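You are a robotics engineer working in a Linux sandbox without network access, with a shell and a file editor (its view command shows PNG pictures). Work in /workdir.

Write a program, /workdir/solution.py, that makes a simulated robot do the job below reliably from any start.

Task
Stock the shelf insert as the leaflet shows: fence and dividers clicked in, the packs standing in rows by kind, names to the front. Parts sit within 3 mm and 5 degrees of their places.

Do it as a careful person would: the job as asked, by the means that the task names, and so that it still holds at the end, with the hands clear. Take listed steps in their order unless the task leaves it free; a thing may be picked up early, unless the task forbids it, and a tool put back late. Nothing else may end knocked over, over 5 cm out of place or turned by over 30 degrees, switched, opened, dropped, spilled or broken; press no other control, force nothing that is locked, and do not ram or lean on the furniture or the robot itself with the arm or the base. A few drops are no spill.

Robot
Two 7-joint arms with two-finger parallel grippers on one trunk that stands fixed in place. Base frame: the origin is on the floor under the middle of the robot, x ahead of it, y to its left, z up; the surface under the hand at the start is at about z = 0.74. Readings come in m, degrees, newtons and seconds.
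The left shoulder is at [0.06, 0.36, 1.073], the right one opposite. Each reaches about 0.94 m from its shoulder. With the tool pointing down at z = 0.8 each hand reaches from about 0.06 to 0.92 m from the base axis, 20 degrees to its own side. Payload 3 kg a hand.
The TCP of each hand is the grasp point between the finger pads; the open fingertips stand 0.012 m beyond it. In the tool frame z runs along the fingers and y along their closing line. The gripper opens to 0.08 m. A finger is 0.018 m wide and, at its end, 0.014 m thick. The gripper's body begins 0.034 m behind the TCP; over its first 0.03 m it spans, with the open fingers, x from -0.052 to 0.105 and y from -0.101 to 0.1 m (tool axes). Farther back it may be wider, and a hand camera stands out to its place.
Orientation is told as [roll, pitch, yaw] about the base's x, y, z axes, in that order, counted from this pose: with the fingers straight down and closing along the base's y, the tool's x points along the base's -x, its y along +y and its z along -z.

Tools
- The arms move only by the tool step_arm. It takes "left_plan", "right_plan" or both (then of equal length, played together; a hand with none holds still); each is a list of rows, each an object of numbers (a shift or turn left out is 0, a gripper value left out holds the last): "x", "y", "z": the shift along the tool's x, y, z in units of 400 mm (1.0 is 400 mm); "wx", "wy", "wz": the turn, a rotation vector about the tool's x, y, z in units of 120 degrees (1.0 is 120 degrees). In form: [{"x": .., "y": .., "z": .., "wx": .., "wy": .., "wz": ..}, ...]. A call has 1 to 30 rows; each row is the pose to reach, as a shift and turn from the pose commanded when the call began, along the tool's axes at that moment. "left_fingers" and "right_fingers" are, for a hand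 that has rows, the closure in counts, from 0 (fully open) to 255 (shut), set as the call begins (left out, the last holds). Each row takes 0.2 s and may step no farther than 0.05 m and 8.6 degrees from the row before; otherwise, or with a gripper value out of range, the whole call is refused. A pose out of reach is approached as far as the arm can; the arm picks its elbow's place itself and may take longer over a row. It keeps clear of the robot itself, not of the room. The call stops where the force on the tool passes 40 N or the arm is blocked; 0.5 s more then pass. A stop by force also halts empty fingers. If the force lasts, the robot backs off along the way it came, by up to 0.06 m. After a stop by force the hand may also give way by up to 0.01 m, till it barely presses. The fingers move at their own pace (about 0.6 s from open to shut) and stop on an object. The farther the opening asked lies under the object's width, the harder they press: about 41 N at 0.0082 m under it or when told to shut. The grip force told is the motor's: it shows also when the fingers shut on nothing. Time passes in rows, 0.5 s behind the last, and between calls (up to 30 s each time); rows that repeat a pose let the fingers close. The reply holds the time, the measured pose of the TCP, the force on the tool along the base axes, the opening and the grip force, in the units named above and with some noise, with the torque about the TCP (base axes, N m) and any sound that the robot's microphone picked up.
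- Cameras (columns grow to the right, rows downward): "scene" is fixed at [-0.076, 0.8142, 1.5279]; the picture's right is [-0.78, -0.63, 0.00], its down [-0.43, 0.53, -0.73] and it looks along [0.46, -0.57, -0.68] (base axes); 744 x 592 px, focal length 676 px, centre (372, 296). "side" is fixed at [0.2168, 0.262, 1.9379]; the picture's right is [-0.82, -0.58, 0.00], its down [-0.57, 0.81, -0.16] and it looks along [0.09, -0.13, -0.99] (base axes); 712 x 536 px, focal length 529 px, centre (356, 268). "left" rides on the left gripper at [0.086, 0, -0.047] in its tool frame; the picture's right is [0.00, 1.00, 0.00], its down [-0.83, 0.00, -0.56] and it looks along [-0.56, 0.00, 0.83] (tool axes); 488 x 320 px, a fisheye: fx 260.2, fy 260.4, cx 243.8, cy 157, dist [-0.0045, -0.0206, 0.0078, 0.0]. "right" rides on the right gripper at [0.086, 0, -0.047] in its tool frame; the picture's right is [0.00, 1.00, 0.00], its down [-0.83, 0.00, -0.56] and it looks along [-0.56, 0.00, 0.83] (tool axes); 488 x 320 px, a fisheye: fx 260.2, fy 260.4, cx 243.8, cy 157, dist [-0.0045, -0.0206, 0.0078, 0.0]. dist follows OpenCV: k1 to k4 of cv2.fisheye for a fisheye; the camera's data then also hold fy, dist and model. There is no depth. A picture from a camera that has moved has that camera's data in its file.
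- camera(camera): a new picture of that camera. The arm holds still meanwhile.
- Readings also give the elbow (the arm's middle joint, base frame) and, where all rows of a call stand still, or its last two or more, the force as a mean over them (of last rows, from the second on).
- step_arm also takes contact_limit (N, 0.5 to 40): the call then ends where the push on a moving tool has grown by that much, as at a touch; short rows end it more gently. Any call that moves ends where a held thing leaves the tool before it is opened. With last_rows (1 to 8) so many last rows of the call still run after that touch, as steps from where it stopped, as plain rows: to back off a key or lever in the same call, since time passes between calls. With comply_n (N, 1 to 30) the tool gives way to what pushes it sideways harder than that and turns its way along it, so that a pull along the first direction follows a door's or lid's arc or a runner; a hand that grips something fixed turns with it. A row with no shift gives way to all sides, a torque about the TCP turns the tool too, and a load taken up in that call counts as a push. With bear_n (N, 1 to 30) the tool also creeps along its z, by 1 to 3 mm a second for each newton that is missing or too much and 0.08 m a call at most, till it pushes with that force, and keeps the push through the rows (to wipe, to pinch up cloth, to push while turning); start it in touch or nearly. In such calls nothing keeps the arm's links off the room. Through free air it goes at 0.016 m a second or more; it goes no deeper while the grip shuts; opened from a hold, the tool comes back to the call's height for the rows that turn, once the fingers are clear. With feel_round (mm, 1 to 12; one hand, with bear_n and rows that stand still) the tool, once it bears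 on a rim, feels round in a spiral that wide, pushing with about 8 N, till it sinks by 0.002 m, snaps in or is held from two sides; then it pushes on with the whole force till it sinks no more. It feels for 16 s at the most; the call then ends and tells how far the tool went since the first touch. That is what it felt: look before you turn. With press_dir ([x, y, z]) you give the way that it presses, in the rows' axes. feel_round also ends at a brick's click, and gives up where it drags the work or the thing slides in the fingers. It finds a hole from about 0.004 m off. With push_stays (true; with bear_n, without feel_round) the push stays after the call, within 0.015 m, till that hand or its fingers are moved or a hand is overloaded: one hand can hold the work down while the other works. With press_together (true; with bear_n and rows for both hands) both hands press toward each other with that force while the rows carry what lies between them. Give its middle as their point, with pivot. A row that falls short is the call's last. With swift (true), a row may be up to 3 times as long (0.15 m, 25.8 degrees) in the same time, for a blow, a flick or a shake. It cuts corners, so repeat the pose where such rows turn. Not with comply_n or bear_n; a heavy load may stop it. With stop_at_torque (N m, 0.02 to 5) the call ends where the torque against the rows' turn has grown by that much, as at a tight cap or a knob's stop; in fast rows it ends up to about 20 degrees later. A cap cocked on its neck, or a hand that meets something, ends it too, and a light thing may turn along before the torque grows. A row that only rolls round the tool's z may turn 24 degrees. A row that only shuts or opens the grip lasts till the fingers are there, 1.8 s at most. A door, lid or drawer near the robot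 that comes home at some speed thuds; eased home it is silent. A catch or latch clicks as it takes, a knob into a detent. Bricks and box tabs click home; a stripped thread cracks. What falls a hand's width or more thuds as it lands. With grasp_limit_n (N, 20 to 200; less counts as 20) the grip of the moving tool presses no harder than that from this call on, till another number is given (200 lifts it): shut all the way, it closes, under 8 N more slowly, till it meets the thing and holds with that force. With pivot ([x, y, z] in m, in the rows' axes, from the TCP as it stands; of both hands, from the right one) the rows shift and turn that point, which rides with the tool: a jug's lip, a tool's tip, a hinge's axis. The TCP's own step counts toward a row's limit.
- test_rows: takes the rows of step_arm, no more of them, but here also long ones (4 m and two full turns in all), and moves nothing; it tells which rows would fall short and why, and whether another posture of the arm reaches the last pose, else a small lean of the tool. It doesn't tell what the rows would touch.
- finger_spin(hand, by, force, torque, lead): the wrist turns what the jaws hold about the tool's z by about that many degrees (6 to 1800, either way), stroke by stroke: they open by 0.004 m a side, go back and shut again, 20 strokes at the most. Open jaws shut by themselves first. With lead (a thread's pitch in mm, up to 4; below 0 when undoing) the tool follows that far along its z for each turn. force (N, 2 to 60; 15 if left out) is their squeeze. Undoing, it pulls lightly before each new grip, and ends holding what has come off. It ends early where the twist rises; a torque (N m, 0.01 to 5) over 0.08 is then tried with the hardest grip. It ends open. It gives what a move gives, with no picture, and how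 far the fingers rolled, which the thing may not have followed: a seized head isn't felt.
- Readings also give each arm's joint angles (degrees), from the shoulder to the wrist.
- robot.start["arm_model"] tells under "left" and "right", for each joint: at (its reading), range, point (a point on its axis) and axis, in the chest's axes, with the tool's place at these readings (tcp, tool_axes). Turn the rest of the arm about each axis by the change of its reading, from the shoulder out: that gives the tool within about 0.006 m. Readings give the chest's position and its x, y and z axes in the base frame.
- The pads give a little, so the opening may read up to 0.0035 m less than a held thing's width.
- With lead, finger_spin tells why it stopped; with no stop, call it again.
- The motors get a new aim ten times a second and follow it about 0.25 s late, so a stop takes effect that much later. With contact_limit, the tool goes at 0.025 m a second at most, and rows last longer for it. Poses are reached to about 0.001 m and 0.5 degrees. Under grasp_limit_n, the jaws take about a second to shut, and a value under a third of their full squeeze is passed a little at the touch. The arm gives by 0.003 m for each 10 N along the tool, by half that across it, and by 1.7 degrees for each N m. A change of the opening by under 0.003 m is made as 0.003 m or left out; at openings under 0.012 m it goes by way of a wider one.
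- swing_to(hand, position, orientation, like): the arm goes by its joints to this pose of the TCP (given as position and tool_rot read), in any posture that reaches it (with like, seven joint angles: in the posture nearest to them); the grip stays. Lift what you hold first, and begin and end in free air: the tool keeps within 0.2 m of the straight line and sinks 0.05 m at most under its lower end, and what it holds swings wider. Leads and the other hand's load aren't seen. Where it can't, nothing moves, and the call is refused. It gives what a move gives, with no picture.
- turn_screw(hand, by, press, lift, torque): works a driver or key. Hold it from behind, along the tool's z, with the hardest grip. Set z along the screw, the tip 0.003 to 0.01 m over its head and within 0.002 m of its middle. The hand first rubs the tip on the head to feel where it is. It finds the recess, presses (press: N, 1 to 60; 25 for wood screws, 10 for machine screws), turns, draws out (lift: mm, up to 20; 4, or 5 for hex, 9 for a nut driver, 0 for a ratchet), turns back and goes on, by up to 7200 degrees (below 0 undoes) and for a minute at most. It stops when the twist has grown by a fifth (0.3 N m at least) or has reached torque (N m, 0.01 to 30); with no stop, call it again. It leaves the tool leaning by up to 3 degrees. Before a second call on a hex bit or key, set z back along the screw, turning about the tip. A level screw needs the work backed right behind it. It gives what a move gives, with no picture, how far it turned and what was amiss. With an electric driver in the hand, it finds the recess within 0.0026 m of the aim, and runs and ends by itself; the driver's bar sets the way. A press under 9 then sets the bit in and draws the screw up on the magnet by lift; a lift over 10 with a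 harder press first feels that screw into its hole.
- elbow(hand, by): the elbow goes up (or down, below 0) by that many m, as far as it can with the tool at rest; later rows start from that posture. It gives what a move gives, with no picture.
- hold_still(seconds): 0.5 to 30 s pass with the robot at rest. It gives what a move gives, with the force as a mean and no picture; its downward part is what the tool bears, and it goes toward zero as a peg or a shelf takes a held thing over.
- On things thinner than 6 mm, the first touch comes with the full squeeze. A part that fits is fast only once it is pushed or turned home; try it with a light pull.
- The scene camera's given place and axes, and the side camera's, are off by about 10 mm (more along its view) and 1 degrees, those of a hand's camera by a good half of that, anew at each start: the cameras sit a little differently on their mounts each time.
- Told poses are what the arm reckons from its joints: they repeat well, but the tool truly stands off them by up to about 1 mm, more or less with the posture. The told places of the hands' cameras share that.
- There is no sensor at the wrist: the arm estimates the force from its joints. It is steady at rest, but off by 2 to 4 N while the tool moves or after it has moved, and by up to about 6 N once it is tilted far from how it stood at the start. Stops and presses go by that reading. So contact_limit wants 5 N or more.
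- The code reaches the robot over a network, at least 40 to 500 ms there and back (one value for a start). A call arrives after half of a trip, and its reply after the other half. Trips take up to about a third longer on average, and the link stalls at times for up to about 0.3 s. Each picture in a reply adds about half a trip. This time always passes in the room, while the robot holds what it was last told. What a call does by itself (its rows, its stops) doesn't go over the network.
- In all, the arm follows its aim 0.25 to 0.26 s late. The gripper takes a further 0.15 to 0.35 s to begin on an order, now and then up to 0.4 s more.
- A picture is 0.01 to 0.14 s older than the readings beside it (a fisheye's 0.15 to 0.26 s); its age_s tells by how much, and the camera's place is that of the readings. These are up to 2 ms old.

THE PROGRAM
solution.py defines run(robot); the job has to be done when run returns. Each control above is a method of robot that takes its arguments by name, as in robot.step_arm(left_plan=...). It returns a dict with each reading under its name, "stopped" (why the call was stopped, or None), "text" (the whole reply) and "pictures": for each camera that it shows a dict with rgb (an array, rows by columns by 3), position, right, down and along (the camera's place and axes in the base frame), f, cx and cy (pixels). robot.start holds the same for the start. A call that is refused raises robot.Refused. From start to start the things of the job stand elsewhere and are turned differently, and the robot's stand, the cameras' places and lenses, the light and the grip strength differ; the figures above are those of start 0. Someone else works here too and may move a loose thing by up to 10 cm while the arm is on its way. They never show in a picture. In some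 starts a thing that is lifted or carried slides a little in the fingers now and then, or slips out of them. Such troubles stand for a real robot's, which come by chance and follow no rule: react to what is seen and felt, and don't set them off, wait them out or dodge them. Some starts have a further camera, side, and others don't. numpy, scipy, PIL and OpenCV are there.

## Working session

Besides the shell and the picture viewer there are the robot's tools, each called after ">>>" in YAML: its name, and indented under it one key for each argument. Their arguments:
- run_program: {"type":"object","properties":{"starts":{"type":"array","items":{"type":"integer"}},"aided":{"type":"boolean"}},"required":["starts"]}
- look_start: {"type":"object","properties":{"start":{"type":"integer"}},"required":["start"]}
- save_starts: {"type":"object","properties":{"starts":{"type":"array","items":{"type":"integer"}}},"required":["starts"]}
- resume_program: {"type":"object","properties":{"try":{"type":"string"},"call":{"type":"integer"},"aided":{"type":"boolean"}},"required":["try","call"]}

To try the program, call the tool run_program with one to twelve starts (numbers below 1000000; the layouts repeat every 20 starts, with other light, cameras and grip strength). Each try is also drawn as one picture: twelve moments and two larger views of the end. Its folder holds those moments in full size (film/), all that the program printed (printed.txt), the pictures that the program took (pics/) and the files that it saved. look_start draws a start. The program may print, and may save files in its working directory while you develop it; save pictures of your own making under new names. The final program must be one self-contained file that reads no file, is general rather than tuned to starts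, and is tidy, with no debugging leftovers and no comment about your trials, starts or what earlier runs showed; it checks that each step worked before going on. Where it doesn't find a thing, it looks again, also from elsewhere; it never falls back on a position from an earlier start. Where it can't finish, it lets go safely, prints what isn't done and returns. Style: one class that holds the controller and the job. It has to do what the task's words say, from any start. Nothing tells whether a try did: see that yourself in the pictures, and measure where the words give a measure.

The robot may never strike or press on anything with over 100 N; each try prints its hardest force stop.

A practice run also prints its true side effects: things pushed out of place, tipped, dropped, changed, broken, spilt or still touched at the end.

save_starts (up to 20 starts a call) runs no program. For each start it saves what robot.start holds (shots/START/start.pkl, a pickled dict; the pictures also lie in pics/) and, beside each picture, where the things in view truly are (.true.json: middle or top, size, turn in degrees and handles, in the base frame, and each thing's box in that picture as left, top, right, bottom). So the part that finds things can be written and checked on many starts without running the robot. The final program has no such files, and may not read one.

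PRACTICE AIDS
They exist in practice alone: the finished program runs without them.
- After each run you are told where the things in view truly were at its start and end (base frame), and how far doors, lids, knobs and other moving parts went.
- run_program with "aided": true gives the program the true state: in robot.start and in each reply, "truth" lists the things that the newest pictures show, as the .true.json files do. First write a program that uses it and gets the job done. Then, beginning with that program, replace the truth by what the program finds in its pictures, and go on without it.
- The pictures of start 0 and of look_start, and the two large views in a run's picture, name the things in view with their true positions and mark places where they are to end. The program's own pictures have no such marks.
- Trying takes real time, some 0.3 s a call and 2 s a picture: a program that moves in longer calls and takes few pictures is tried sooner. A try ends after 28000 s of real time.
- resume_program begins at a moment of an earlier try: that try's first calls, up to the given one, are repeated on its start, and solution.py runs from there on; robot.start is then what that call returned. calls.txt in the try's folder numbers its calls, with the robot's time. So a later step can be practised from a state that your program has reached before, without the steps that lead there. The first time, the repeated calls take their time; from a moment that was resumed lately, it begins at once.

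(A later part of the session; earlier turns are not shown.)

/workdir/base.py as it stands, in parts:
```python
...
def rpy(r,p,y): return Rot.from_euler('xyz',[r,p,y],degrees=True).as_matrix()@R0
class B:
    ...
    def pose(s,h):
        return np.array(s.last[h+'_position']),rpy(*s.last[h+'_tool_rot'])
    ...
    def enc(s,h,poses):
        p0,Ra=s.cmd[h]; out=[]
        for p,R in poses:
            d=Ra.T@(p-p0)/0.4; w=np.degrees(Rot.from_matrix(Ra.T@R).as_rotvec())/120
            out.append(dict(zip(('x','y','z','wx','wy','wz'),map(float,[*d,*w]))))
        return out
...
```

```bash
cd /workdir; cat $(ls -d runs/* | tail -1)/printed.txt | cut -c1-330
```

```text
down 8.6 [0.5941, -0.0342, 0.7681] [-0.2, 0.0, -86.0] F [-0.1, 0.2, -0.1] M [0.12, -0.1, -0.02] w 0.0175 0.1 None []
grip 10.3 [0.594, -0.0341, 0.7679] [-0.2, 0.0, -86.0] F [0.0, -0.2, -0.7] M [0.12, -0.09, -0.02] w 0.0036 38.1 None []
     front fence [0.594, -0.034, 0.758] -86.0 0 [0.74, 0.776]
up 11.8 [0.5936, -0.0337, 0.8295] [-0.2, 0.0, -86.0] F [0.3, 0.6, -2.1] M [0.09, 0.01, 0.03] w 0.0036 37.6 None []
     front fence [0.593, -0.034, 0.82] -86.0 0 [0.802, 0.838]
over 15.5 [0.3426, -0.0498, 0.7863] [0.1, 0.2, -89.9] F [0.6, 0.0, -1.4] M [0.12, -0.05, -0.09] w 0.0036 38.0 None []
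     front fence [0.343, -0.05, 0.776] -90.0 0 [0.758, 0.795]
push 0.008 17.3 [0.3426, -0.0497, 0.7819] [0.1, 0.2, -89.9] F [0.5, 0.5, -1.6] M [0.0, -0.01, 0.02] w 0.0036 37.9 None []
     front fence [0.343, -0.05, 0.772] -90.0 0 [0.754, 0.791]
push 0.006 18.8 [0.3424, -0.0497, 0.7796] [0.1, 0.2, -89.9] F [0.3, 0.3, -2.0] M [0.09, -0.06, -0.03] w 0.0036 38.1 None []
     front fence [0.343, -0.05, 0.77] -90.0 0 [0.752, 0.788]
push 0.004 20.3 [0.3428, -0.0497, 0.7781] [0.1, 0.2, -89.9] F [0.8, -0.5, -1.4] M [0.01, -0.05, -0.02] w 0.0036 38.1 None []
     front fence [0.343, -0.05, 0.768] -90.0 0 [0.75, 0.787]
push 0.002 21.9 [0.3427, -0.0502, 0.777] [0.0, 0.0, -90.0] F [0.1, 0.1, 1.5] M [0.18, -0.07, -0.04] w 0.0036 37.4 None []
     front fence [0.343, -0.05, 0.767] -90.0 0 [0.749, 0.785]
push 0.000 23.4 [0.3427, -0.0504, 0.7769] [0.1, 0.0, -90.0] F [0.1, -1.0, 6.9] M [0.2, 0.02, -0.05] w 0.0036 38.1 None []
     front fence [0.343, -0.05, 0.767] -90.0 0 [0.749, 0.785]
push -0.002 24.9 [0.3429, -0.0505, 0.7768] [0.1, -0.1, -90.0] F [-1.4, -1.6, 11.2] M [0.02, -0.05, -0.07] w 0.0036 37.8 None []
     front fence [0.343, -0.051, 0.767] -90.0 0 [0.749, 0.785]
push -0.004 26.4 [0.343, -0.0506, 0.7767] [0.2, -0.2, -90.0] F [-0.6, 0.4, 16.7] M [0.29, -0.05, -0.03] w 0.0036 38.2 None []
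     front fence [0.343, -0.051, 0.767] -90.0 0 [0.749, 0.785]
push -0.006 27.9 [0.3429, -0.0502, 0.7759] [0.2, -0.2, -89.9] F [-2.0, 5.6, 20.9] M [0.09, 0.0, -0.01] w 0.0036 38.0 None ['heard: snap']
     front fence [0.343, -0.05, 0.766] -90.0 0 [0.748, 0.784]
push -0.008 29.5 [0.3429, -0.0502, 0.7758] [0.2, -0.2, -89.9] F [-2.4, 5.4, 24.7] M [0.12, 0.03, -0.03] w 0.0036 38.1 None []
     front fence [0.343, -0.05, 0.766] -90.0 0 [0.748, 0.784]
rel 31.0 [0.3429, -0.0502, 0.7758] [0.1, -0.2, -89.9] F [2.1, -1.0, 3.8] M [0.01, -0.05, -0.03] w 0.0036 38.5 None []
pull 32.5 [0.3429, -0.0502, 0.7758] [0.1, -0.2, -89.9] F [3.1, -2.7, -1.1] M [-0.02, -0.05, -0.01] w 0.0036 37.9 None []
     front fence [0.343, -0.05, 0.766] -90.0 0 [0.748, 0.784]
rel 34.0 [0.3429, -0.0502, 0.7758] [0.1, -0.2, -89.9] F [2.0, -1.0, 3.9] M [0.02, -0.02, -0.01] w 0.0036 38.1 None []
     front fence [0.343, -0.05, 0.766] -90.0 0 [0.748, 0.784]
     front fence [0.343, -0.05, 0.766] -90.0 0 [0.748, 0.784]
     shelf insert [0.434, -0.05, 0.761] -90.0 0 [0.74, 0.782]
down 44.5 [0.4376, 0.1663, 0.7891] [-0.2, 0.1, -4.9] F [0.9, 0.0, -0.9] M [0.09, 0.15, 0.01] w 0.0158 0.0 None []
grip 46.4 [0.4376, 0.1663, 0.7891] [-0.2, 0.1, -4.9] F [1.1, 0.1, -1.1] M [0.08, 0.16, -0.01] w 0.0033 38.1 None []
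     lane divider [0.438, 0.166, 0.766] -95.0 0 [0.74, 0.792]
     lane divider [0.461, -0.273, 0.766] -89.0 0 [0.74, 0.792]
up 48.0 [0.4375, 0.1665, 0.85] [-0.2, 0.1, -4.8] F [-0.3, 0.8, -1.9] M [0.08, -0.03, -0.06] w 0.0033 38.0 None []
     lane divider [0.438, 0.166, 0.827] -95.0 0 [0.801, 0.853]
     lane divider [0.461, -0.273, 0.766] -89.0 0 [0.74, 0.792]
over 51.1 [0.4532, 0.0071, 0.807] [-0.1, 0.0, 0.0] F [0.7, -0.2, -1.0] M [0.21, 0.12, -0.13] w 0.0033 38.0 None []
     lane divider [0.453, 0.007, 0.784] -90.0 0 [0.758, 0.81]
     lane divider [0.461, -0.273, 0.766] -89.0 0 [0.74, 0.792]
push 0.008 53.0 [0.4531, 0.0072, 0.8025] [-0.1, 0.0, 0.0] F [0.5, -0.2, -0.6] M [0.17, 0.0, -0.12] w 0.0033 37.9 None []
     lane divider [0.453, 0.007, 0.78] -90.0 0 [0.754, 0.806]
     lane divider [0.461, -0.273, 0.766] -89.0 0 [0.74, 0.792]
push 0.006 54.5 [0.4531, 0.0071, 0.8008] [-0.1, 0.0, 0.0] F [0.8, 0.1, -0.7] M [0.14, 0.04, -0.09] w 0.0033 38.0 None []
     lane divider [0.453, 0.007, 0.778] -90.0 0 [0.752, 0.804]
     lane divider [0.461, -0.273, 0.766] -89.0 0 [0.74, 0.792]
push 0.004 56.0 [0.4532, 0.007, 0.7986] [-0.1, 0.0, 0.0] F [0.1, 0.2, -0.8] M [0.13, -0.09, -0.09] w 0.0033 38.1 None []
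     lane divider [0.453, 0.007, 0.776] -90.0 0 [0.75, 0.802]
     lane divider [0.461, -0.273, 0.766] -89.0 0 [0.74, 0.792]
push 0.002 57.6 [0.4534, 0.0071, 0.7982] [-0.1, 0.0, 0.0] F [0.1, 0.1, 2.0] M [0.14, -0.06, -0.1] w 0.0033 37.9 None []
     lane divider [0.453, 0.007, 0.775] -90.0 0 [0.749, 0.802]
     lane divider [0.461, -0.273, 0.766] -89.0 0 [0.74, 0.792]
push 0.000 59.1 [0.4535, 0.0068, 0.7982] [0.0, 0.0, 0.0] F [-1.4, 1.4, 6.5] M [0.18, 0.02, -0.1] w 0.0033 37.7 None []
     lane divider [0.453, 0.007, 0.775] -90.0 0 [0.749, 0.801]
     lane divider [0.461, -0.273, 0.766] -89.0 0 [0.74, 0.792]
push -0.002 60.7 [0.4535, 0.0069, 0.7981] [-0.1, 0.0, -0.1] F [-2.3, 0.9, 10.8] M [0.16, 0.02, -0.1] w 0.0033 38.3 None []
     lane divider [0.453, 0.007, 0.775] -90.0 0 [0.749, 0.801]
     lane divider [0.461, -0.273, 0.766] -89.0 0 [0.74, 0.792]
push -0.004 62.2 [0.4529, 0.0069, 0.7971] [-0.1, 0.1, -0.1] F [-4.0, 2.7, 14.5] M [0.15, 0.1, -0.08] w 0.0033 38.0 None ['heard: snap']
     lane divider [0.453, 0.007, 0.774] -90.0 0 [0.748, 0.8]
     lane divider [0.461, -0.273, 0.766] -89.0 0 [0.74, 0.792]
push -0.006 63.8 [0.4529, 0.0068, 0.7971] [-0.1, 0.1, 0.0] F [-5.0, 5.8, 19.2] M [0.17, 0.11, -0.1] w 0.0033 37.9 None []
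     lane divider [0.453, 0.007, 0.774] -90.0 0 [0.748, 0.8]
     lane divider [0.461, -0.273, 0.766] -89.0 0 [0.74, 0.792]
push -0.008 65.2 [0.4529, 0.0068, 0.7971] [-0.1, 0.0, 0.0] F [-6.4, 7.2, 24.0] M [0.17, 0.14, -0.11] w 0.0033 37.9 None []
     lane divider [0.453, 0.007, 0.774] -90.0 0 [0.748, 0.8]
     lane divider [0.461, -0.273, 0.766] -89.0 0 [0.74, 0.792]
rel 66.8 [0.4529, 0.0068, 0.7971] [-0.1, 0.0, 0.0] F [-0.9, 2.0, 4.8] M [0.1, -0.02, -0.11] w 0.0033 37.9 None []
     lane divider [0.453, 0.007, 0.774] -90.0 0 [0.748, 0.8]
     lane divider [0.461, -0.273, 0.766] -89.0 0 [0.74, 0.792]
     lane divider [0.453, 0.007, 0.774] -90.0 0 [0.748, 0.8]
     lane divider [0.461, -0.273, 0.766] -89.0 0 [0.74, 0.792]
     shelf insert [0.434, -0.05, 0.761] -90.0 0 [0.74, 0.782]
STOP stopped in row 1 (left hand): the held thing left the tool; the commanded pose is now the measured one
grip day 0.002 78.8 [0.3527, 0.2232, 0.8313] [-0.2, 0.0, 3.3] F [-0.1, 0.4, -1.7] M [0.0, -0.13, -0.07] w 0.0073 0.1 stopped in row 1 (left hand): the held thing left the tool; the commanded pose is now the measured one ['stopped in row 1 (left hand): the held thing left the tool; the commanded pose is now the measured one']
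STOP stopped in row 1 (left hand): the held thing left the tool; the commanded pose is now the measured one
grip day 0.004 85.5 [0.3527, 0.2225, 0.8263] [-0.1, -0.1, 2.7] F [-0.6, 0.7, -1.2] M [0.08, -0.08, -0.04] w 0.0149 0.1 stopped in row 1 (left hand): the held thing left the tool; the commanded pose is now the measured one ['stopped in row 1 (left hand): the held thing left the tool; the commanded pose is now the measured one']
grip day 0.007 93.8 [0.353, 0.2225, 0.8242] [-0.1, -0.1, 3.2] F [0.1, 0.8, -0.4] M [0.07, 0.02, -0.01] w 0.0 21.9 None []
grip day 0.012 102.2 [0.3526, 0.2236, 0.8191] [-0.1, -0.1, 3.2] F [0.1, 0.5, -0.3] M [0.1, -0.01, -0.07] w 0.0 13.7 None []
grip day 0.025 110.6 [0.3524, 0.2233, 0.8063] [-0.1, -0.1, 3.2] F [1.0, 0.2, -0.5] M [0.19, 0.07, -0.03] w 0.0 21.8 None []
     small day pack [0.356, 0.202, 0.757] 5.0 90 [0.74, 0.775]
     small day pack [0.61, 0.288, 0.779] 167.0 0 [0.74, 0.819]
     small day pack [0.62, 0.411, 0.779] 21.0 0 [0.74, 0.819]
     small day pack [0.524, -0.353, 0.779] -164.0 0 [0.74, 0.819]
     small day pack [0.519, -0.43, 0.779] -11.0 0 [0.74, 0.819]
touch top 122.2 [0.3529, 0.2226, 0.8241] [-0.1, -0.1, 3.2] F [0.6, -0.1, -0.4] M [0.16, -0.05, 0.06] w 0.0 21.9 None []
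grip liner 0.002 130.4 [0.4828, 0.247, 0.818] [0.0, 0.1, -29.9] F [0.6, 1.1, 0.1] M [-0.03, 0.05, 0.07] w 0.0432 17.5 None []
grip liner 0.004 136.9 [0.4834, 0.2472, 0.8162] [0.0, 0.1, -29.9] F [0.2, 0.6, -0.1] M [0.03, 0.04, 0.03] w 0.0432 17.7 None []
grip liner 0.007 143.4 [0.4838, 0.2472, 0.8134] [0.0, 0.1, -29.9] F [0.4, -0.5, -0.3] M [0.13, 0.02, 0.08] w 0.0436 17.1 None []
grip liner 0.012 149.9 [0.4828, 0.2473, 0.8081] [0.0, 0.1, -29.9] F [0.4, -0.7, -0.6] M [0.21, 0.04, 0.05] w 0.0439 17.8 None []
grip liner 0.025 156.1 [0.483, 0.2475, 0.7951] [0.0, 0.1, -29.9] F [0.0, 0.4, -1.0] M [0.07, -0.12, -0.03] w 0.0439 17.7 None []
     slim liner carton [0.483, 0.248, 0.774] 150.0 0 [0.74, 0.808]
     slim liner carton [0.489, 0.371, 0.774] 60.0 0 [0.74, 0.808]
     slim liner carton [0.38, -0.428, 0.774] 173.0 0 [0.74, 0.808]
     slim liner carton [0.592, -0.575, 0.774] -86.0 0 [0.74, 0.808]
STOP stopped in row 12 (left hand): the force on the tool changed by as much as was asked; the commanded pose now lies on the row's line, as far along as the tool got
touch top 166.9 [0.4831, 0.2476, 0.8198] [0.0, 0.1, -29.9] F [0.0, -0.3, 0.8] M [0.16, 0.08, -0.03] w 0.0 14.4 stopped in row 12 (left hand): the force on the tool changed by as much as was asked; the commanded pose now lies on the row's line, as far along as the tool got ["stopped in row 12 (left hand): the force on the tool ch
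STOP stopped in row 3 (left hand): the held thing left the tool; the commanded pose is now the measured one
grip night 0.002 174.5 [0.3621, 0.3217, 0.8311] [-0.1, -0.2, -0.1] F [0.7, 0.0, -1.3] M [0.07, 0.06, -0.21] w 0.0238 0.0 stopped in row 3 (left hand): the held thing left the tool; the commanded pose is now the measured one ['stopped in row 3 (left hand): the held thing left the tool; the commanded pose is now the measured one']
STOP stopped in row 4 (left hand): the held thing left the tool; the commanded pose is now the measured one
grip night 0.004 181.7 [0.3626, 0.3217, 0.8311] [0.0, 0.0, -0.1] F [0.2, -1.3, 5.6] M [0.16, 0.1, -0.16] w 0.0142 1.0 stopped in row 4 (left hand): the held thing left the tool; the commanded pose is now the measured one ['stopped in row 4 (left hand): the held thing left the tool; the commanded pose is now the measured one']
grip night 0.007 188.0 [0.3619, 0.3229, 0.8246] [0.0, 0.2, -0.1] F [0.2, -0.3, -0.1] M [0.09, -0.06, 0.0] w 0.0561 17.8 None []
grip night 0.012 194.3 [0.3621, 0.3228, 0.8191] [0.0, 0.2, -0.1] F [1.0, 0.9, 0.8] M [-0.01, 0.01, 0.0] w 0.0564 18.2 None []
grip night 0.025 200.0 [0.362, 0.3226, 0.8064] [0.0, 0.2, -0.1] F [0.8, 0.5, -0.2] M [0.01, 0.02, -0.06] w 0.0568 18.7 None []
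     small night pack [0.365, 0.323, 0.779] 180.0 0 [0.74, 0.819]
     small night pack [0.323, -0.335, 0.779] 6.0 0 [0.74, 0.819]
     small night pack [0.452, -0.536, 0.779] 140.0 0 [0.74, 0.819]
STOP stopped in row 12 (left hand): the force on the tool changed by as much as was asked; the commanded pose now lies on the row's line, as far along as the tool got
touch top 211.2 [0.362, 0.3222, 0.8311] [0.0, -0.1, -0.1] F [1.0, 0.8, -0.3] M [0.02, 0.05, -0.01] w 0.0 29.5 stopped in row 12 (left hand): the force on the tool changed by as much as was asked; the commanded pose now lies on the row's line, as far along as the tool got ["stopped in row 12 (left hand): the force on the tool cha
```

```bash
cd /workdir; cat > ex4.py <<'E'
def cnt(w): return int(round(255*(1-np.clip(w,0,0.08)/0.08)))
def wrap(a): return (a+180)%360-180
SH={'left':np.array([0.06,0.36]),'right':np.array([0.06,-0.36])}
class J(B):
    def __init__(s,robot):
        super().__init__(robot); s.T=[]; s.held=None; s.rel=None; s.upd(robot.start,True)
    def upd(s,rep,first=False):
        used=set(); new=[]
        tr=rep.get('truth',[])
        pairs=sorted((np.linalg.norm(np.subtract(t['centre'],o['centre']))*(0.2 if o is s.held else 1),i,k) for i,t in enumerate(tr) for k,o in enumerate(s.T) if t['name']==o['name'])
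        m={}
        for d,i,k in pairs:
            if i not in m and k not in used and (d<0.16 or first): m[i]=k; used.add(k)
        for i,t in enumerate(tr):
            if i not in m: s.T.append(dict(t)); continue
            o=s.T[m[i]]; d=np.subtract(t['centre'],o['centre'])
            if o is not s.held and (np.abs(d).max()>0.0015 or abs(wrap(t['yaw']-o['yaw']))>1.5 or abs(t['tilt']-o['tilt'])>1):
                print('  MOVED',rep.get('time'),o['name'],o['centre'],o['yaw'],'->',t['centre'],t['yaw'],t['tilt'])
            o.update(t)
            if o is s.held and 'time' in rep:
                p,R=s.pose(s.h); rel=np.r_[R.T@(np.array(t['centre'])-p)*1000,t['tilt']]
                if s.rel is None or np.abs(rel-s.rel).max()>1.6: print('  INHAND',rep['time'],rel.round(1),'z',p[2],'w',rep[s.h+'_width']); s.rel=rel
    def go(s,h,way,**kw):
        ok=super().go(h,way,**kw); s.upd(s.last)
        if 'heard' in s.last['text']: print('  ',[x for x in s.last['text'].split('\n') if 'heard' in x])
        return ok
    def mv(s,h,p,yaw,**kw):
        y0=s.yaw[h]; p0=s.cmd[h][0]; n=int(abs(yaw-y0)//90)+1; p=np.array(p,float)
        ok=s.go(h,[(p0+(p-p0)*i/n,rpy(0,0,y0+(yaw-y0)*i/n)) for i in range(1,n+1)],**kw); s.yaw[h]=yaw
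        e=np.linalg.norm(s.pose(h)[0]-p)
        if ok and e>0.003 and 'contact_limit' not in kw: print('  SHORT',round(e,4),p,yaw,s.last[h+'_joint angles'],s.last['text'][-300:].replace('\n',' ') if e>0.012 else '')
        return ok
    def j7(s,h,p,yaw):
        d=np.array(p[:2])-SH[h]; az=np.degrees(np.arctan2(d[1],d[0])); return (yaw-az)*(1 if h=='left' else -1)
    def over(s,h,p,yaw): j=s.j7(h,p,yaw); return max(0,j-112,-202-j)
    def plan(s,h,c,yaw,dst,dyaw,sym=False):
        o=[]
        for k in range(-2,3):
            for m in range(-2,3):
                if sym or (k-m)%2==0: o.append((s.over(h,c,yaw+180*k)+s.over(h,dst,dyaw+180*m)+.01*abs(yaw+180*k-dyaw-180*m)+.01*abs(dyaw+180*m),yaw+180*k,dyaw+180*m))
        return min(o)[1:]
    def use(s,h):
        o='left' if h=='right' else 'right'
        if s.h!=h:
            sg=1 if o=='left' else -1
            p=s.cmd[o][0]; s.mv(o,[p[0],p[1],max(p[2],0.98)],s.yaw[o]); s.mv(o,[0.40,sg*0.55,1.05],0)
            if abs(s.last[o+'_joint angles'][2])>25:
                s.last=s.r.swing_to(hand=o,position=[0.40,sg*0.55,1.05],orientation=[0,0,0],like=[-25,-25,0,145,0,60,-25]); s.cmd[o]=s.pose(o); print('swing',s.last[o+'_joint angles'])
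        s.h=h
    def carry(s,o,h,gz,yaw0,opening,dst,dyaw,sym,kw):
        s.use(h); s.mv(h,[*s.cmd[h][0][:2],max(0.93,s.cmd[h][0][2])],s.yaw[h])
        for k in range(3):
            c=np.array(o['centre']); a,b=s.plan(h,c,o['yaw']+yaw0,dst,dyaw,sym)
            s.mv(h,[c[0],c[1],0.90],a,fingers=cnt(opening))
            if np.linalg.norm(c-o['centre'])>0.002: continue
            s.mv(h,[c[0],c[1],gz+0.04],a)
            if np.linalg.norm(c-o['centre'])<0.002: break
        if o['tilt']>5: print('LYING',o); return None
        s.mv(h,[c[0],c[1],gz],a,step=0.015,hold=1)
        s.go(h,[s.cmd[h]],fingers=255,hold=2,**kw); s.held=o; s.rel=None; s.upd(s.last); print('  w',s.last[h+'_width'],s.last[h+'_gripper_force'],a,b)
        for q,y in (([c[0],c[1],gz+0.02],a),([c[0],c[1],gz+0.105],a),([dst[0],dst[1],gz+0.105],b),([dst[0],dst[1],dst[2]+0.02],b)):
            if not s.mv(h,q,y,step=0.03) or s.last[h+'_width']<0.002:
                s.go(h,[s.cmd[h]],hold=4); print('LOST',o); s.held=None; s.mv(h,[*s.cmd[h][0][:2],0.93],s.yaw[h]); return None
        return b
def run(robot):
    s=J(robot); s.yaw={'left':0,'right':0}; s.h=None
    for h in('left','right'): s.mv(h,[0.45,0.3 if h=='left' else -0.3,1.08],0)
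    for h in('left','right'): s.upd(s.r.camera(camera=h))
    s.upd(s.r.camera(camera='scene'))
    get=lambda n:[t for t in s.T if n in t['name'] and 'leaflet' not in t['name']]
    I=np.array(get('insert')[0]['centre']); I[2]=0.74
    jobs=[(get('fence')[0],0.771,0,I+[-0.0915,0,0.039],-90)]
    for d in get('divider'): jobs.append((d,0.789,90,I+[0.019,0.057*np.sign(d['centre'][1]-I[1]),0.057],0))
    for o,gz,y0,dst,dy in jobs:
        h='left' if o['centre'][1]>I[1]-0.1 else 'right'; print('==',o['name'],h,s.last['time'])
        b=s.carry(o,h,gz,y0,0.016,dst,dy,True,{})
        if b is None: continue
        s.mv(h,dst+[0,0,0.005],b,step=0.01,hold=1)
        s.mv(h,dst-[0,0,0.012],b,step=0.002,contact_limit=30); print('  F',s.last[h+'_force'],s.last[h+'_position'])
        s.go(h,[(s.pose(h)[0],s.cmd[h][1])],hold=1)
        s.go(h,[s.cmd[h]],fingers=cnt(0.016),hold=2); print('  END',np.round((o['centre']-I)*1000,1),o['yaw'],o['tilt']); s.held=None
        s.mv(h,[dst[0],dst[1],0.93],b)
    for name,ly,n,pitch,top,th,dep in(('day',0.114,5,0.0411,0.079,0.035,0.010),('night',0,3,0.0672,0.079,0.057,0.010),('liner',-0.114,4,0.0512,0.068,0.045,0.008)):
        todo=get(name); far='right' if ly+I[1]>0 else 'left'
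        todo.sort(key=lambda o:(o['centre'][1]>I[1])!=(far=='left'))
        for k,o in enumerate(todo):
            h='left' if o['centre'][1]>I[1] else 'right'; print('==',o['name'],h,s.last['time'])
            gz=0.74+top+0.012-dep; dst=I+[0.0153+(k-(n-1)/2)*pitch,ly,0.014+top+0.012+0.001]
            b=s.carry(o,h,gz,0,th+0.018,dst,-90,False,dict(grasp_limit_n=30))
            if b is None: continue
            s.mv(h,dst,b,step=0.01,hold=2); c0=np.array(o['centre']); s.held=None
            w=s.last[h+'_width']
            s.last=s.r.step_arm(**{h+'_plan':[{}]*3,h+'_fingers':cnt(w+0.007)}); s.held=o; s.upd(s.last); s.held=None
            print('  END before',np.round((c0-dst)[:2]*1000,1),'after',np.round((o['centre']-dst)[:2]*1000,1),o['yaw'],o['tilt'],o['foot_top_z'])
            s.mv(h,[dst[0],dst[1],0.93],b)
    s.use('left' if s.h=='right' else 'right')
E
cat base.py ex4.py > solution.py
```

```text
(no output)
```

>>> run_program:
  starts: [12]
  aided: true

```text
start 12: the program ran to its end; ended at 352 s after 201 calls; force stops 0; side effects: none; picture: runs/007_start12/film.png
truly, at the start (base frame, m): small day pack middle [0.353, 0.223, 0.779], turned 3.0 degrees; slim liner carton middle [0.483, 0.247, 0.774], turned 150.0 degrees; small night pack middle [0.362, 0.322, 0.779], turned 180.0 degrees; small day pack middle [0.61, 0.288, 0.779], turned 167.0 degrees; slim liner carton middle [0.489, 0.371, 0.774], turned 60.0 degrees; small day pack middle [0.62, 0.411, 0.779], turned 21.0 degrees; small night pack middle [0.323, -0.335, 0.779], turned 6.0 degrees; small day pack middle [0.524, -0.353, 0.779], turned -164.0 degrees; slim liner carton middle [0.38, -0.428, 0.774], turned 173.0 degrees; small day pack middle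 [0.519, -0.43, 0.779], turned -11.0 degrees; small night pack middle [0.452, -0.536, 0.779], turned 140.0 degrees; slim liner carton middle [0.592, -0.575, 0.774], turned -86.0 degrees; front fence middle [0.594, -0.034, 0.758], turned -86.0 degrees; lane divider middle [0.438, 0.166, 0.766], turned -95.0 degrees; lane divider middle [0.461, -0.273, 0.766], turned -89.0 degrees; shelf insert leaflet middle [0.791, -0.002, 0.873], turned -108.0 degrees
truly, at the end (base frame, m): small day pack middle [0.449, 0.063, 0.793], turned -89.0 degrees; slim liner carton middle [0.372, -0.164, 0.788], turned -90.0 degrees; small night pack middle [0.38, -0.045, 0.793], turned -89.0 degrees; small day pack middle [0.489, 0.063, 0.793], turned -90.0 degrees; slim liner carton middle [0.424, -0.165, 0.788], turned -90.0 degrees; small day pack middle [0.532, 0.062, 0.793], turned -90.0 degrees; small night pack middle [0.323, -0.335, 0.779], turned 6.0 degrees; small day pack middle [0.364, 0.064, 0.793], turned -90.0 degrees; slim liner carton middle [0.473, -0.162, 0.788], turned -90.0 degrees; small day pack middle [0.408, 0.057, 0.793], turned -90.0 degrees; small night pack middle [0.452, -0.536, 0.779], turned 140.0 degrees; slim liner carton middle [0.526, -0.164, 0.788], turned -90.0 degrees; front fence middle [0.343, -0.05, 0.766], turned -90.0 degrees; lane divider middle [0.453, 0.007, 0.774], turned -90.0 degrees; lane divider middle [0.453, -0.107, 0.774], turned -90.0 degrees
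0.452, -0.536, 0.779], 'size': [0.095, 0.057, 0.079], 'yaw': 140.0, 'tilt': 0, 'foot_top_z': [0.74, 0.819]}
  SHORT 0.1107 [ 0.452 -0.536  0.93 ] -40.0 [3.5, -25.0, -34.8, 147.8, -17.7, 54.6, 35.5] _gripper_force: 7.8 right_joint angles: [3.5, -25.0, -34.8, 147.8, -17.7, 54.6, 35.5] right_elbow: [-0.0091, -0.411, 1.3879] right joints allow a turn about the tool's z of: [90.0, -280.0] chest position: [0.0001, 0.0001, 1.0732] chest axes: [[1.0, 0.0, -0.0002], [0.0, 1.0, 0.0], [0.0002, 0.0, 1.0]]
== slim liner carton left 244.4
  SHORT 0.1105 [ 0.452 -0.536  0.98 ] -40.0 [2.8, -28.7, -32.0, 143.1, -17.0, 63.1, 35.7] 0 right_gripper_force: 8.1 right_joint angles: [2.8, -28.7, -32.0, 143.1, -17.0, 63.1, 35.7] right_elbow: [-0.028, -0.4081, 1.384] right joints allow a turn about the tool's z of: [90.0, -280.0] chest position: [-0.0001, 0.0001, 1.0732] chest axes: [[1.0, 0.0, 0.0], [0.0, 1.0, 0.0], [0.0, 0.0, 1.0]]
  SHORT 0.1074 [ 0.4  -0.55  1.05] 0 [7.2, -43.9, -34.2, 140.5, -23.9, 79.3, -0.2]  7.9 right_joint angles: [7.2, -43.9, -34.2, 140.5, -23.9, 79.3, -0.2] right_elbow: [-0.103, -0.4271, 1.348] right joints allow a turn about the tool's z of: [200.0, -250.0] chest position: [-0.0002, 0.0001, 1.0732] chest axes: [[1.0, -0.0001, 0.0001], [0.0001, 1.0, -0.0001], [-0.0001, 0.0001, 1.0]]
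swing [-27.4, -26.5, -1.6, 148.9, -0.8, 57.5, -28.3]
  MOVED 257.6 slim liner carton [0.483, 0.247, 0.774] 150.0 -> [0.451, 0.218, 0.774] 149.0 0
  MOVED 258.8 slim liner carton [0.451, 0.218, 0.774] 149.0 -> [0.434, 0.202, 0.774] 149.0 0
  INHAND 264.3 [ 0.   0.1 38.2  0. ] z 0.8122 w 0.0432
  w 0.0432 27.0 -211.0 -90
  INHAND 275.1 [ 0.2 -0.6 46.6  0. ] z 0.8346 w 0.0502
  END before [-0.5  0. ] after [-0.5  0. ] -90.0 0 [0.754, 0.822]
== slim liner carton left 276.4
  INHAND 286.8 [-0.8  0.3 37.8  0. ] z 0.8118 w 0.0432
  w 0.0432 28.0 60.0 -90
  INHAND 298.7 [-0.4  0.5 47.1  0. ] z 0.8351 w 0.0502
  END before [-0.7 -1. ] after [ 0.3 -1. ] -90.0 0 [0.754, 0.822]
== slim liner carton right 300.1
swing [-27.5, -26.7, -1.6, 149.0, -0.8, 57.5, -28.7]
  INHAND 314.7 [-1.7 -0.7 37.9  0. ] z 0.8119 w 0.0432
  w 0.0432 29.1 -7.0 90
  INHAND 325.2 [-2.1 -0.4 46.7  0. ] z 0.8347 w 0.0502
  END before [-1.9  2. ] after [-1.9  2. ] -90.0 0 [0.754, 0.822]
== slim liner carton right 326.6
  INHAND 335.1 [ 0.5 -0.1 37.8  0. ] z 0.8118 w 0.0432
  w 0.0432 27.6 94.0 90
  INHAND 345.6 [ 0.2 -2.  46.6  0. ] z 0.8346 w 0.0502
  END before [-2.1  0. ] after [-0.1  0. ] -90.0 0 [0.754, 0.822]
```

```bash
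cd /workdir; cat $(ls -d runs/* | tail -1)/printed.txt | cut -c1-250
```

```text
== front fence left 3.4
  INHAND 15.8 [ 0.4 -0.3 12.6  0. ] z 0.7706 w 0.0036
  w 0.0036 38.3 -86.0 -90
STOP stopped in row 9 (left hand): the force on the tool changed by as much as was asked; the commanded pose now lies on the row's line, as far along as the tool got
   ['heard: snap']
  F [0.0, -0.6, -1.2] [0.3431, -0.05, 0.7789]
  END [-91.   0.  26.] -90.0 0
== lane divider left 30.6
  INHAND 38.8 [-1.1 -0.2 22.9  0. ] z 0.7889 w 0.0033
  w 0.0033 37.8 -5.0 0
STOP stopped in row 9 (left hand): the force on the tool changed by as much as was asked; the commanded pose now lies on the row's line, as far along as the tool got
   ['heard: snap']
  F [-0.5, 0.6, 0.2] [0.4524, 0.0072, 0.797]
  END [19. 57. 34.] -90.0 0
== lane divider right 52.8
  INHAND 65.5 [-0.  -0.1 23.1  0. ] z 0.7891 w 0.0033
  w 0.0033 37.6 1.0 0
STOP stopped in row 9 (right hand): the force on the tool changed by as much as was asked; the commanded pose now lies on the row's line, as far along as the tool got
   ['heard: snap']
  F [0.7, -0.9, -0.4] [0.4531, -0.1069, 0.7972]
  END [ 19. -57.  34.] -90.0 0
== small day pack right 79.2
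  INHAND 88.1 [-0.4  0.4 41.4  0. ] z 0.8214 w 0.034
  w 0.034 29.5 16.0 90
  INHAND 98.5 [-0.5  0.7 52.3  0. ] z 0.8453 w 0.0409
  END before [-1.1  0. ] after [-1.1  0. ] -90.0 0 [0.754, 0.833]
== small day pack right 99.7
  INHAND 108.5 [ 0.6 -0.2 42.1  0. ] z 0.8221 w 0.034
  w 0.034 30.0 169.0 90
  MOVED 120.8 small day pack [0.366, 0.064, 0.793] -90.0 -> [0.364, 0.064, 0.793] -90.0 0
  INHAND 120.8 [ 6.1  0.1 52.3  0. ] z 0.8453 w 0.0409
  END before [-0.2 -2. ] after [-0.2 -7. ] -90.0 0 [0.754, 0.833]
== small day pack left 121.9
  INHAND 136.3 [-0.5 -0.3 42.1  1. ] z 0.8221 w 0.034
  w 0.034 29.8 3.0 -90
  INHAND 146.1 [-0.3  0.5 54.   0. ] z 0.847 w 0.0409
  END before [-0.3 -1. ] after [-0.3 -1. ] -89.0 0 [0.754, 0.833]
== small day pack left 147.2
  INHAND 156.2 [ 0.4 -0.8 42.6  1. ] z 0.8226 w 0.034
  w 0.034 30.2 -193.0 -90
  INHAND 162.1 [ 0.1  0.2 45.   0. ] z 0.927 w 0.034
  INHAND 166.4 [-0.1 -0.2 54.3  0. ] z 0.8473 w 0.0409
  END before [-1.4 -1. ] after [-1.4 -1. ] -90.0 0 [0.754, 0.833]
== small day pack left 167.5
  INHAND 176.7 [-1.   0.7 41.8  0. ] z 0.8218 w 0.034
  w 0.034 28.9 21.0 -90
  INHAND 187.4 [-1.2  1.2 54.3  0. ] z 0.8473 w 0.0409
  END before [-0.5 -2. ] after [ 0.5 -2. ] -90.0 0 [0.754, 0.833]
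== small night pack left 188.5
  INHAND 197.4 [ 0.8 -0.2 41.9  0. ] z 0.8219 w 0.0558
  w 0.0558 28.6 -180.0 -90
STOP stopped in row 14 (left hand): the held thing left the tool; the commanded pose is now the measured one
  INHAND 203.5 [  6.   -1.2 134.4   0. ] z 0.9274 w 0.0485
   ['heard: thud']
LOST {'name': 'small night pack', 'centre': [0.38, -0.045, 0.793], 'size': [0.095, 0.057, 0.079], 'yaw': -89.0, 'tilt': 0, 'foot_top_z': [0.754, 0.833]}
== small night pack right 206.2
  SHORT 0.0208 [ 0.323 -0.335  0.9  ] 186.0 [48.4, -56.7, -63.3, 173.7, -59.9, 60.1, -130.2] reach, approached as far as the arm can: row 5 (row 5: the arm would meet the robot's body; short by 0.009 m and 6.0 degrees) right joints allow a turn about
  SHORT 0.0534 [ 0.323 -0.335  0.861] 186.0 [48.4, -56.6, -63.3, 173.7, -59.8, 60.0, -130.1] out of reach, approached as far as the arm can: row 1 (row 1: the arm would meet the robot's body; short by 0.039 m and 0.0 degrees) right joints allow a tur
  SHORT 0.0923 [ 0.323 -0.335  0.821] 186.0 [48.4, -56.6, -63.3, 173.7, -59.8, 60.0, -130.1] out of reach, approached as far as the arm can: row 1 (row 1: the arm would meet the robot's body; short by 0.013 m and 0.0 degrees) right joints allow a tur
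  INHAND 223.1 [ -6.3 -16.6 132.6   0. ] z 0.9117 w 0.0
  w 0.0 13.0 186.0 90
  INHAND 224.0 [ -6.5 -16.8 152.5   0. ] z 0.9316 w 0.0
  SHORT 0.0923 [ 0.323 -0.335  0.841] 186.0 [47.2, -60.0, -59.0, 173.1, -56.0, 64.1, -131.4] right_gripper_force: 13.3 right_joint angles: [47.2, -60.0, -59.0, 173.1, -56.0, 64.1, -131.4] right_elbow: [-0.0601, -0.5933, 1.268] right joints allow a tu
LOST {'name': 'small night pack', 'centre': [0.323, -0.335, 0.779], 'size': [0.095, 0.057, 0.079], 'yaw': 6.0, 'tilt': 0, 'foot_top_z': [0.74, 0.819]}
  SHORT 0.0924 [ 0.323 -0.335  0.93 ] 186.0 [48.5, -69.1, -44.8, 166.1, -42.2, 79.5, -133.3]  13.1 right_joint angles: [48.5, -69.1, -44.8, 166.1, -42.2, 79.5, -133.3] right_elbow: [-0.0778, -0.6041, 1.2411] right joints allow a turn about the tool's
== small night pack right 226.9
  SHORT 0.0922 [ 0.323 -0.335  0.93 ] 186.0 [48.6, -68.9, -44.9, 166.0, -42.2, 79.6, -133.4] ght_gripper_force: 13.4 right_joint angles: [48.6, -68.9, -44.9, 166.0, -42.2, 79.6, -133.4] right_elbow: [-0.0771, -0.604, 1.241] right joints allow a turn 
  SHORT 0.1112 [ 0.452 -0.536  0.9  ] -40.0 [3.7, -21.4, -36.1, 149.7, -16.9, 49.4, 34.7] ht_gripper_force: 0.1 right_joint angles: [3.7, -21.4, -36.1, 149.7, -16.9, 49.4, 34.7] right_elbow: [0.01, -0.412, 1.3921] right joints allow a turn about the 
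  SHORT 0.1114 [ 0.452 -0.536  0.861] -40.0 [4.6, -16.1, -38.1, 152.1, -15.3, 42.0, 32.9] : 0.1 right_joint angles: [4.6, -16.1, -38.1, 152.1, -15.3, 42.0, 32.9] right_elbow: [0.039, -0.4129, 1.3949] right joints allow a turn about the tool's z of: [
  SHORT 0.1109 [ 0.452 -0.536  0.821] -40.0 [6.3, -9.1, -40.1, 153.9, -11.2, 34.0, 29.7] 0752 right_gripper_force: 0.1 right_joint angles: [6.3, -9.1, -40.1, 153.9, -11.2, 34.0, 29.7] right_elbow: [0.078, -0.411, 1.395] right joints allow a turn abou
  INHAND 240.6 [  5.5  63.6 133.    0. ] z 0.9125 w 0.0
  w 0.0 8.5 -40.0 90
  INHAND 241.5 [  5.8  63.6 153.2   0. ] z 0.9326 w 0.0
  SHORT 0.111 [ 0.452 -0.536  0.841] -40.0 [5.0, -12.9, -38.8, 153.3, -13.8, 37.7, 31.6] t_gripper_force: 8.2 right_joint angles: [5.0, -12.9, -38.8, 153.3, -13.8, 37.7, 31.6] right_elbow: [0.0571, -0.412, 1.3951] right joints allow a turn about the 
LOST {'name': 'small night pack', 'centre': [0.452, -0.536, 0.779], 'size': [0.095, 0.057, 0.079], 'yaw': 140.0, 'tilt': 0, 'foot_top_z': [0.74, 0.819]}
  SHORT 0.1107 [ 0.452 -0.536  0.93 ] -40.0 [3.5, -25.0, -34.8, 147.8, -17.7, 54.6, 35.5] _gripper_force: 7.8 right_joint angles: [3.5, -25.0, -34.8, 147.8, -17.7, 54.6, 35.5] right_elbow: [-0.0091, -0.411, 1.3879] right joints allow a turn about the
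== slim liner carton left 244.4
  SHORT 0.1105 [ 0.452 -0.536  0.98 ] -40.0 [2.8, -28.7, -32.0, 143.1, -17.0, 63.1, 35.7] 0 right_gripper_force: 8.1 right_joint angles: [2.8, -28.7, -32.0, 143.1, -17.0, 63.1, 35.7] right_elbow: [-0.028, -0.4081, 1.384] right joints allow a turn abo
  SHORT 0.1074 [ 0.4  -0.55  1.05] 0 [7.2, -43.9, -34.2, 140.5, -23.9, 79.3, -0.2]  7.9 right_joint angles: [7.2, -43.9, -34.2, 140.5, -23.9, 79.3, -0.2] right_elbow: [-0.103, -0.4271, 1.348] right joints allow a turn about the tool's z of: [200.0, -
swing [-27.4, -26.5, -1.6, 148.9, -0.8, 57.5, -28.3]
  MOVED 257.6 slim liner carton [0.483, 0.247, 0.774] 150.0 -> [0.451, 0.218, 0.774] 149.0 0
  MOVED 258.8 slim liner carton [0.451, 0.218, 0.774] 149.0 -> [0.434, 0.202, 0.774] 149.0 0
  INHAND 264.3 [ 0.   0.1 38.2  0. ] z 0.8122 w 0.0432
  w 0.0432 27.0 -211.0 -90
  INHAND 275.1 [ 0.2 -0.6 46.6  0. ] z 0.8346 w 0.0502
  END before [-0.5  0. ] after [-0.5  0. ] -90.0 0 [0.754, 0.822]
== slim liner carton left 276.4
  INHAND 286.8 [-0.8  0.3 37.8  0. ] z 0.8118 w 0.0432
  w 0.0432 28.0 60.0 -90
  INHAND 298.7 [-0.4  0.5 47.1  0. ] z 0.8351 w 0.0502
  END before [-0.7 -1. ] after [ 0.3 -1. ] -90.0 0 [0.754, 0.822]
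== slim liner carton right 300.1
swing [-27.5, -26.7, -1.6, 149.0, -0.8, 57.5, -28.7]
  INHAND 314.7 [-1.7 -0.7 37.9  0. ] z 0.8119 w 0.0432
  w 0.0432 29.1 -7.0 90
  INHAND 325.2 [-2.1 -0.4 46.7  0. ] z 0.8347 w 0.0502
  END before [-1.9  2. ] after [-1.9  2. ] -90.0 0 [0.754, 0.822]
== slim liner carton right 326.6
  INHAND 335.1 [ 0.5 -0.1 37.8  0. ] z 0.8118 w 0.0432
  w 0.0432 27.6 94.0 90
  INHAND 345.6 [ 0.2 -2.  46.6  0. ] z 0.8346 w 0.0502
  END before [-2.1  0. ] after [-0.1  0. ] -90.0 0 [0.754, 0.822]
```

```bash
cd /workdir; grep -n "SHORT" runs/007_start12/printed.txt | head -3 | cut -c1-700; cat > kin.py <<'E'
import numpy as np,pickle
from scipy.spatial.transform import Rotation as Rot
from base import rpy
class K:
    def __init__(s,m,chest):
        s.at=np.radians(m['at']); s.lo,s.hi=np.radians(m['range']).T; s.P=np.array(m['point'])+chest; s.A=np.array(m['axis']); s.A/=np.linalg.norm(s.A,axis=1,keepdims=True)
        s.tcp=np.array(m['tcp'])+chest; s.R=np.array(m['tool_axes']).T
    def fk(s,q):
        R=np.eye(3);t=np.zeros(3);P=[];A=[]
        Rs=Rot.from_rotvec(s.A*(q-s.at)[:,None]).as_matrix()
        for i in range(7):
            P.append(R@s.P[i]+t);A.append(R@s.A[i]); t=t+R@(s.P[i]-Rs[i]@s.P[i]); R=R@Rs[i]
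        return R@s.tcp+t,R@s.R,np.array(P),np.array(A)
    def ik(s,p,R,q,n=60,g=0.0):
        q=q.copy()
        for it in range(n):
            x,Q,P,A=s.fk(q); e=np.r_[p-x,0.3*Rot.from_matrix(R@Q.T).as_rotvec()]
            J=np.vstack([np.cross(A,x-P).T,0.3*A.T]); Ji=J.T@np.linalg.inv(J@J.T+1e-4*np.eye(6))
            dq=Ji@e
            if g and it<n-8:
                gr=np.exp(-(q-s.lo)/.15)-np.exp(-(s.hi-q)/.15); dq+=(np.eye(7)-Ji@J)@gr*g
            q=np.clip(q+dq*min(1,.3/(abs(dq).max()+1e-9)),s.lo,s.hi)
        return q,np.linalg.norm(e)
if __name__=='__main__':
    d=pickle.load(open('shots/8/start.pkl','rb')); k=K(d['arm_model']['right'],np.array(d['chest position']))
    rng=np.random.default_rng(0)
    for p,yaw in(([0.273,-0.413,0.805],91),([0.323,-0.335,0.81],6)):
      for tilt in(0,15,-15,30,-30):
        R=rpy(0,tilt,yaw); sol=[]
        for i in range(14):
            q,e=k.ik(np.array(p),R,np.radians([0,-20,0,150,0,50,-yaw])+rng.normal(0,.6,7)*[1,.3,1,.1,1.5,.3,1],g=.5)
            if e<1e-3: sol.append((np.degrees(min((q-k.lo).min(),(k.hi-q).min())).round(0),np.degrees(q).round(0).tolist(),k.fk(q)[2][3].round(2).tolist()))
        sol.sort(reverse=True); print(p,tilt)
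        for x in sol[:1]+sol[len(sol)//2:len(sol)//2+1]: print('   ',*x)
E
python3 kin.py
```

```text
57:  SHORT 0.0208 [ 0.323 -0.335  0.9  ] 186.0 [48.4, -56.7, -63.3, 173.7, -59.9, 60.1, -130.2] reach, approached as far as the arm can: row 5 (row 5: the arm would meet the robot's body; short by 0.009 m and 6.0 degrees) right joints allow a turn about the tool's z of: [250.0, 0.0] chest position: [-0.0001, 0.0001, 1.0732] chest axes: [[1.0, 0.0001, 0.0], [-0.0001, 1.0, 0.0], [0.0, 0.0, 1.0]]
58:  SHORT 0.0534 [ 0.323 -0.335  0.861] 186.0 [48.4, -56.6, -63.3, 173.7, -59.8, 60.0, -130.1] out of reach, approached as far as the arm can: row 1 (row 1: the arm would meet the robot's body; short by 0.039 m and 0.0 degrees) right joints allow a turn about the tool's z of: [250.0, 0.0] chest position: [-0.0001, 0.0001, 1.0732] chest axes: [[1.0, 0.0, 0.0], [0.0, 1.0, 0.0], [0.0, 0.0, 1.0]]
59:  SHORT 0.0923 [ 0.323 -0.335  0.821] 186.0 [48.4, -56.6, -63.3, 173.7, -59.8, 60.0, -130.1] out of reach, approached as far as the arm can: row 1 (row 1: the arm would meet the robot's body; short by 0.013 m and 0.0 degrees) right joints allow a turn about the tool's z of: [250.0, 0.0] chest position: [-0.0001, 0.0001, 1.0732] chest axes: [[1.0, 0.0, 0.0], [0.0, 1.0, 0.0], [0.0, 0.0, 1.0]]
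[0.273, -0.413, 0.805] 0
[0.273, -0.413, 0.805] 15
[0.273, -0.413, 0.805] -15
[0.273, -0.413, 0.805] 30
[0.273, -0.413, 0.805] -30
    3.0 [31.0, -72.0, -112.0, 171.0, -76.0, 61.0, -83.0] [-0.17, -0.59, 1.14]
    0.0 [-17.0, -3.0, -7.0, 174.0, 53.0, 34.0, -165.0] [0.12, -0.39, 1.39]
[0.323, -0.335, 0.81] 0
    2.0 [-66.0, -21.0, 95.0, 172.0, 74.0, 22.0, -50.0] [0.09, -0.22, 1.36]
    2.0 [-66.0, -21.0, 95.0, 172.0, 74.0, 22.0, -50.0] [0.09, -0.22, 1.36]
[0.323, -0.335, 0.81] 15
    9.0 [-73.0, -34.0, 97.0, 165.0, 58.0, 45.0, -40.0] [0.09, -0.16, 1.33]
    4.0 [-2.0, -2.0, 7.0, 170.0, 0.0, 27.0, -1.0] [0.13, -0.35, 1.39]
[0.323, -0.335, 0.81] -15
    6.0 [-92.0, 16.0, 73.0, 168.0, -126.0, 10.0, 98.0] [0.13, -0.47, 1.37]
    6.0 [-92.0, 16.0, 73.0, 168.0, -126.0, 10.0, 98.0] [0.13, -0.47, 1.37]
[0.323, -0.335, 0.81] 30
    14.0 [30.0, 5.0, -24.0, 160.0, 3.0, 46.0, -3.0] [0.17, -0.34, 1.38]
    14.0 [2.0, 5.0, 3.0, 160.0, -1.0, 46.0, 0.0] [0.17, -0.35, 1.38]
[0.323, -0.335, 0.81] -30
```

```bash
cd /workdir; python3 - <<'E'
s=open('ex4.py').read()
s=s[:s.index('def run(robot):')]
s+='''
def run(robot):
    s=J(robot); s.yaw={'left':0,'right':0}; s.h=None
    for h in('left','right'): s.mv(h,[0.45,0.3 if h=='left' else -0.3,1.08],0)
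    for h in('left','right'): s.upd(s.r.camera(camera=h))
    s.upd(s.r.camera(camera='scene'))
    r=s.r.test_rows(right_plan=s.enc('right',[(np.array([0.273,-0.413,0.9]),rpy(0,0,91)),(np.array([0.273,-0.413,0.81]),rpy(0,0,91))])); print(r)
    r=s.r.test_rows(right_plan=s.enc('right',[(np.array([0.4,-0.413,0.9]),rpy(0,0,91))])); print(r)
    n=0
    for h in('left','right'):
      for o in [t for t in s.T if 'small' in t['name'] or 'slim' in t['name']]:
        c=np.array(o['centre'])
        if (c[1]>0)!=(h=='left') or not 0.33<np.linalg.norm(c[:2]-SH[h])<0.7 or o['tilt']>3: continue
        dep=(0.028,0.012)[n%2]; n+=1
        print('==',o['name'],h,s.last['time'],dep); s.h=h
        gz=o['foot_top_z'][1]+0.012-dep
        for k in range(4):
            c=np.array(o['centre']); a=wrap(2*o['yaw'])/2
            s.mv(h,[c[0],c[1],0.88],a,fingers=cnt(o['size'][1]+0.018))
            if np.linalg.norm(c-o['centre'])<0.002: break
        s.mv(h,[c[0],c[1],gz],a,step=0.03)
        s.go(h,[s.cmd[h]],fingers=255,hold=2,grasp_limit_n=30); s.held=o; s.rel=None; s.upd(s.last)
        q=np.array([0.47,0.1*np.sign(c[1]),gz+0.105])
        for p,y in (([c[0],c[1],gz+0.105],a),(q,a-60*np.sign(a)),([c[0],c[1],gz+0.105],a),([c[0],c[1],gz+0.002],a)):
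            if not s.mv(h,p,y,step=0.035) or s.last[h+'_width']<0.002:
                s.go(h,[s.cmd[h]],hold=4); print('LOST',o); break
        s.held=None
        s.mv(h,[*s.cmd[h][0][:2],0.9],s.yaw[h],fingers=0,step=0.02) if s.last[h+'_width']<0.02 else (s.go(h,[s.cmd[h]],fingers=cnt(o['size'][1]+0.018),hold=1),s.mv(h,[*s.cmd[h][0][:2],0.9],s.yaw[h]))
      s.mv(h,[0.42,0.45*np.sign(SH[h][1]),1.0],0)
'''
open('ex5.py','w').write(s)
E
cat base.py ex5.py > solution.py
```

```text
(no output)
```

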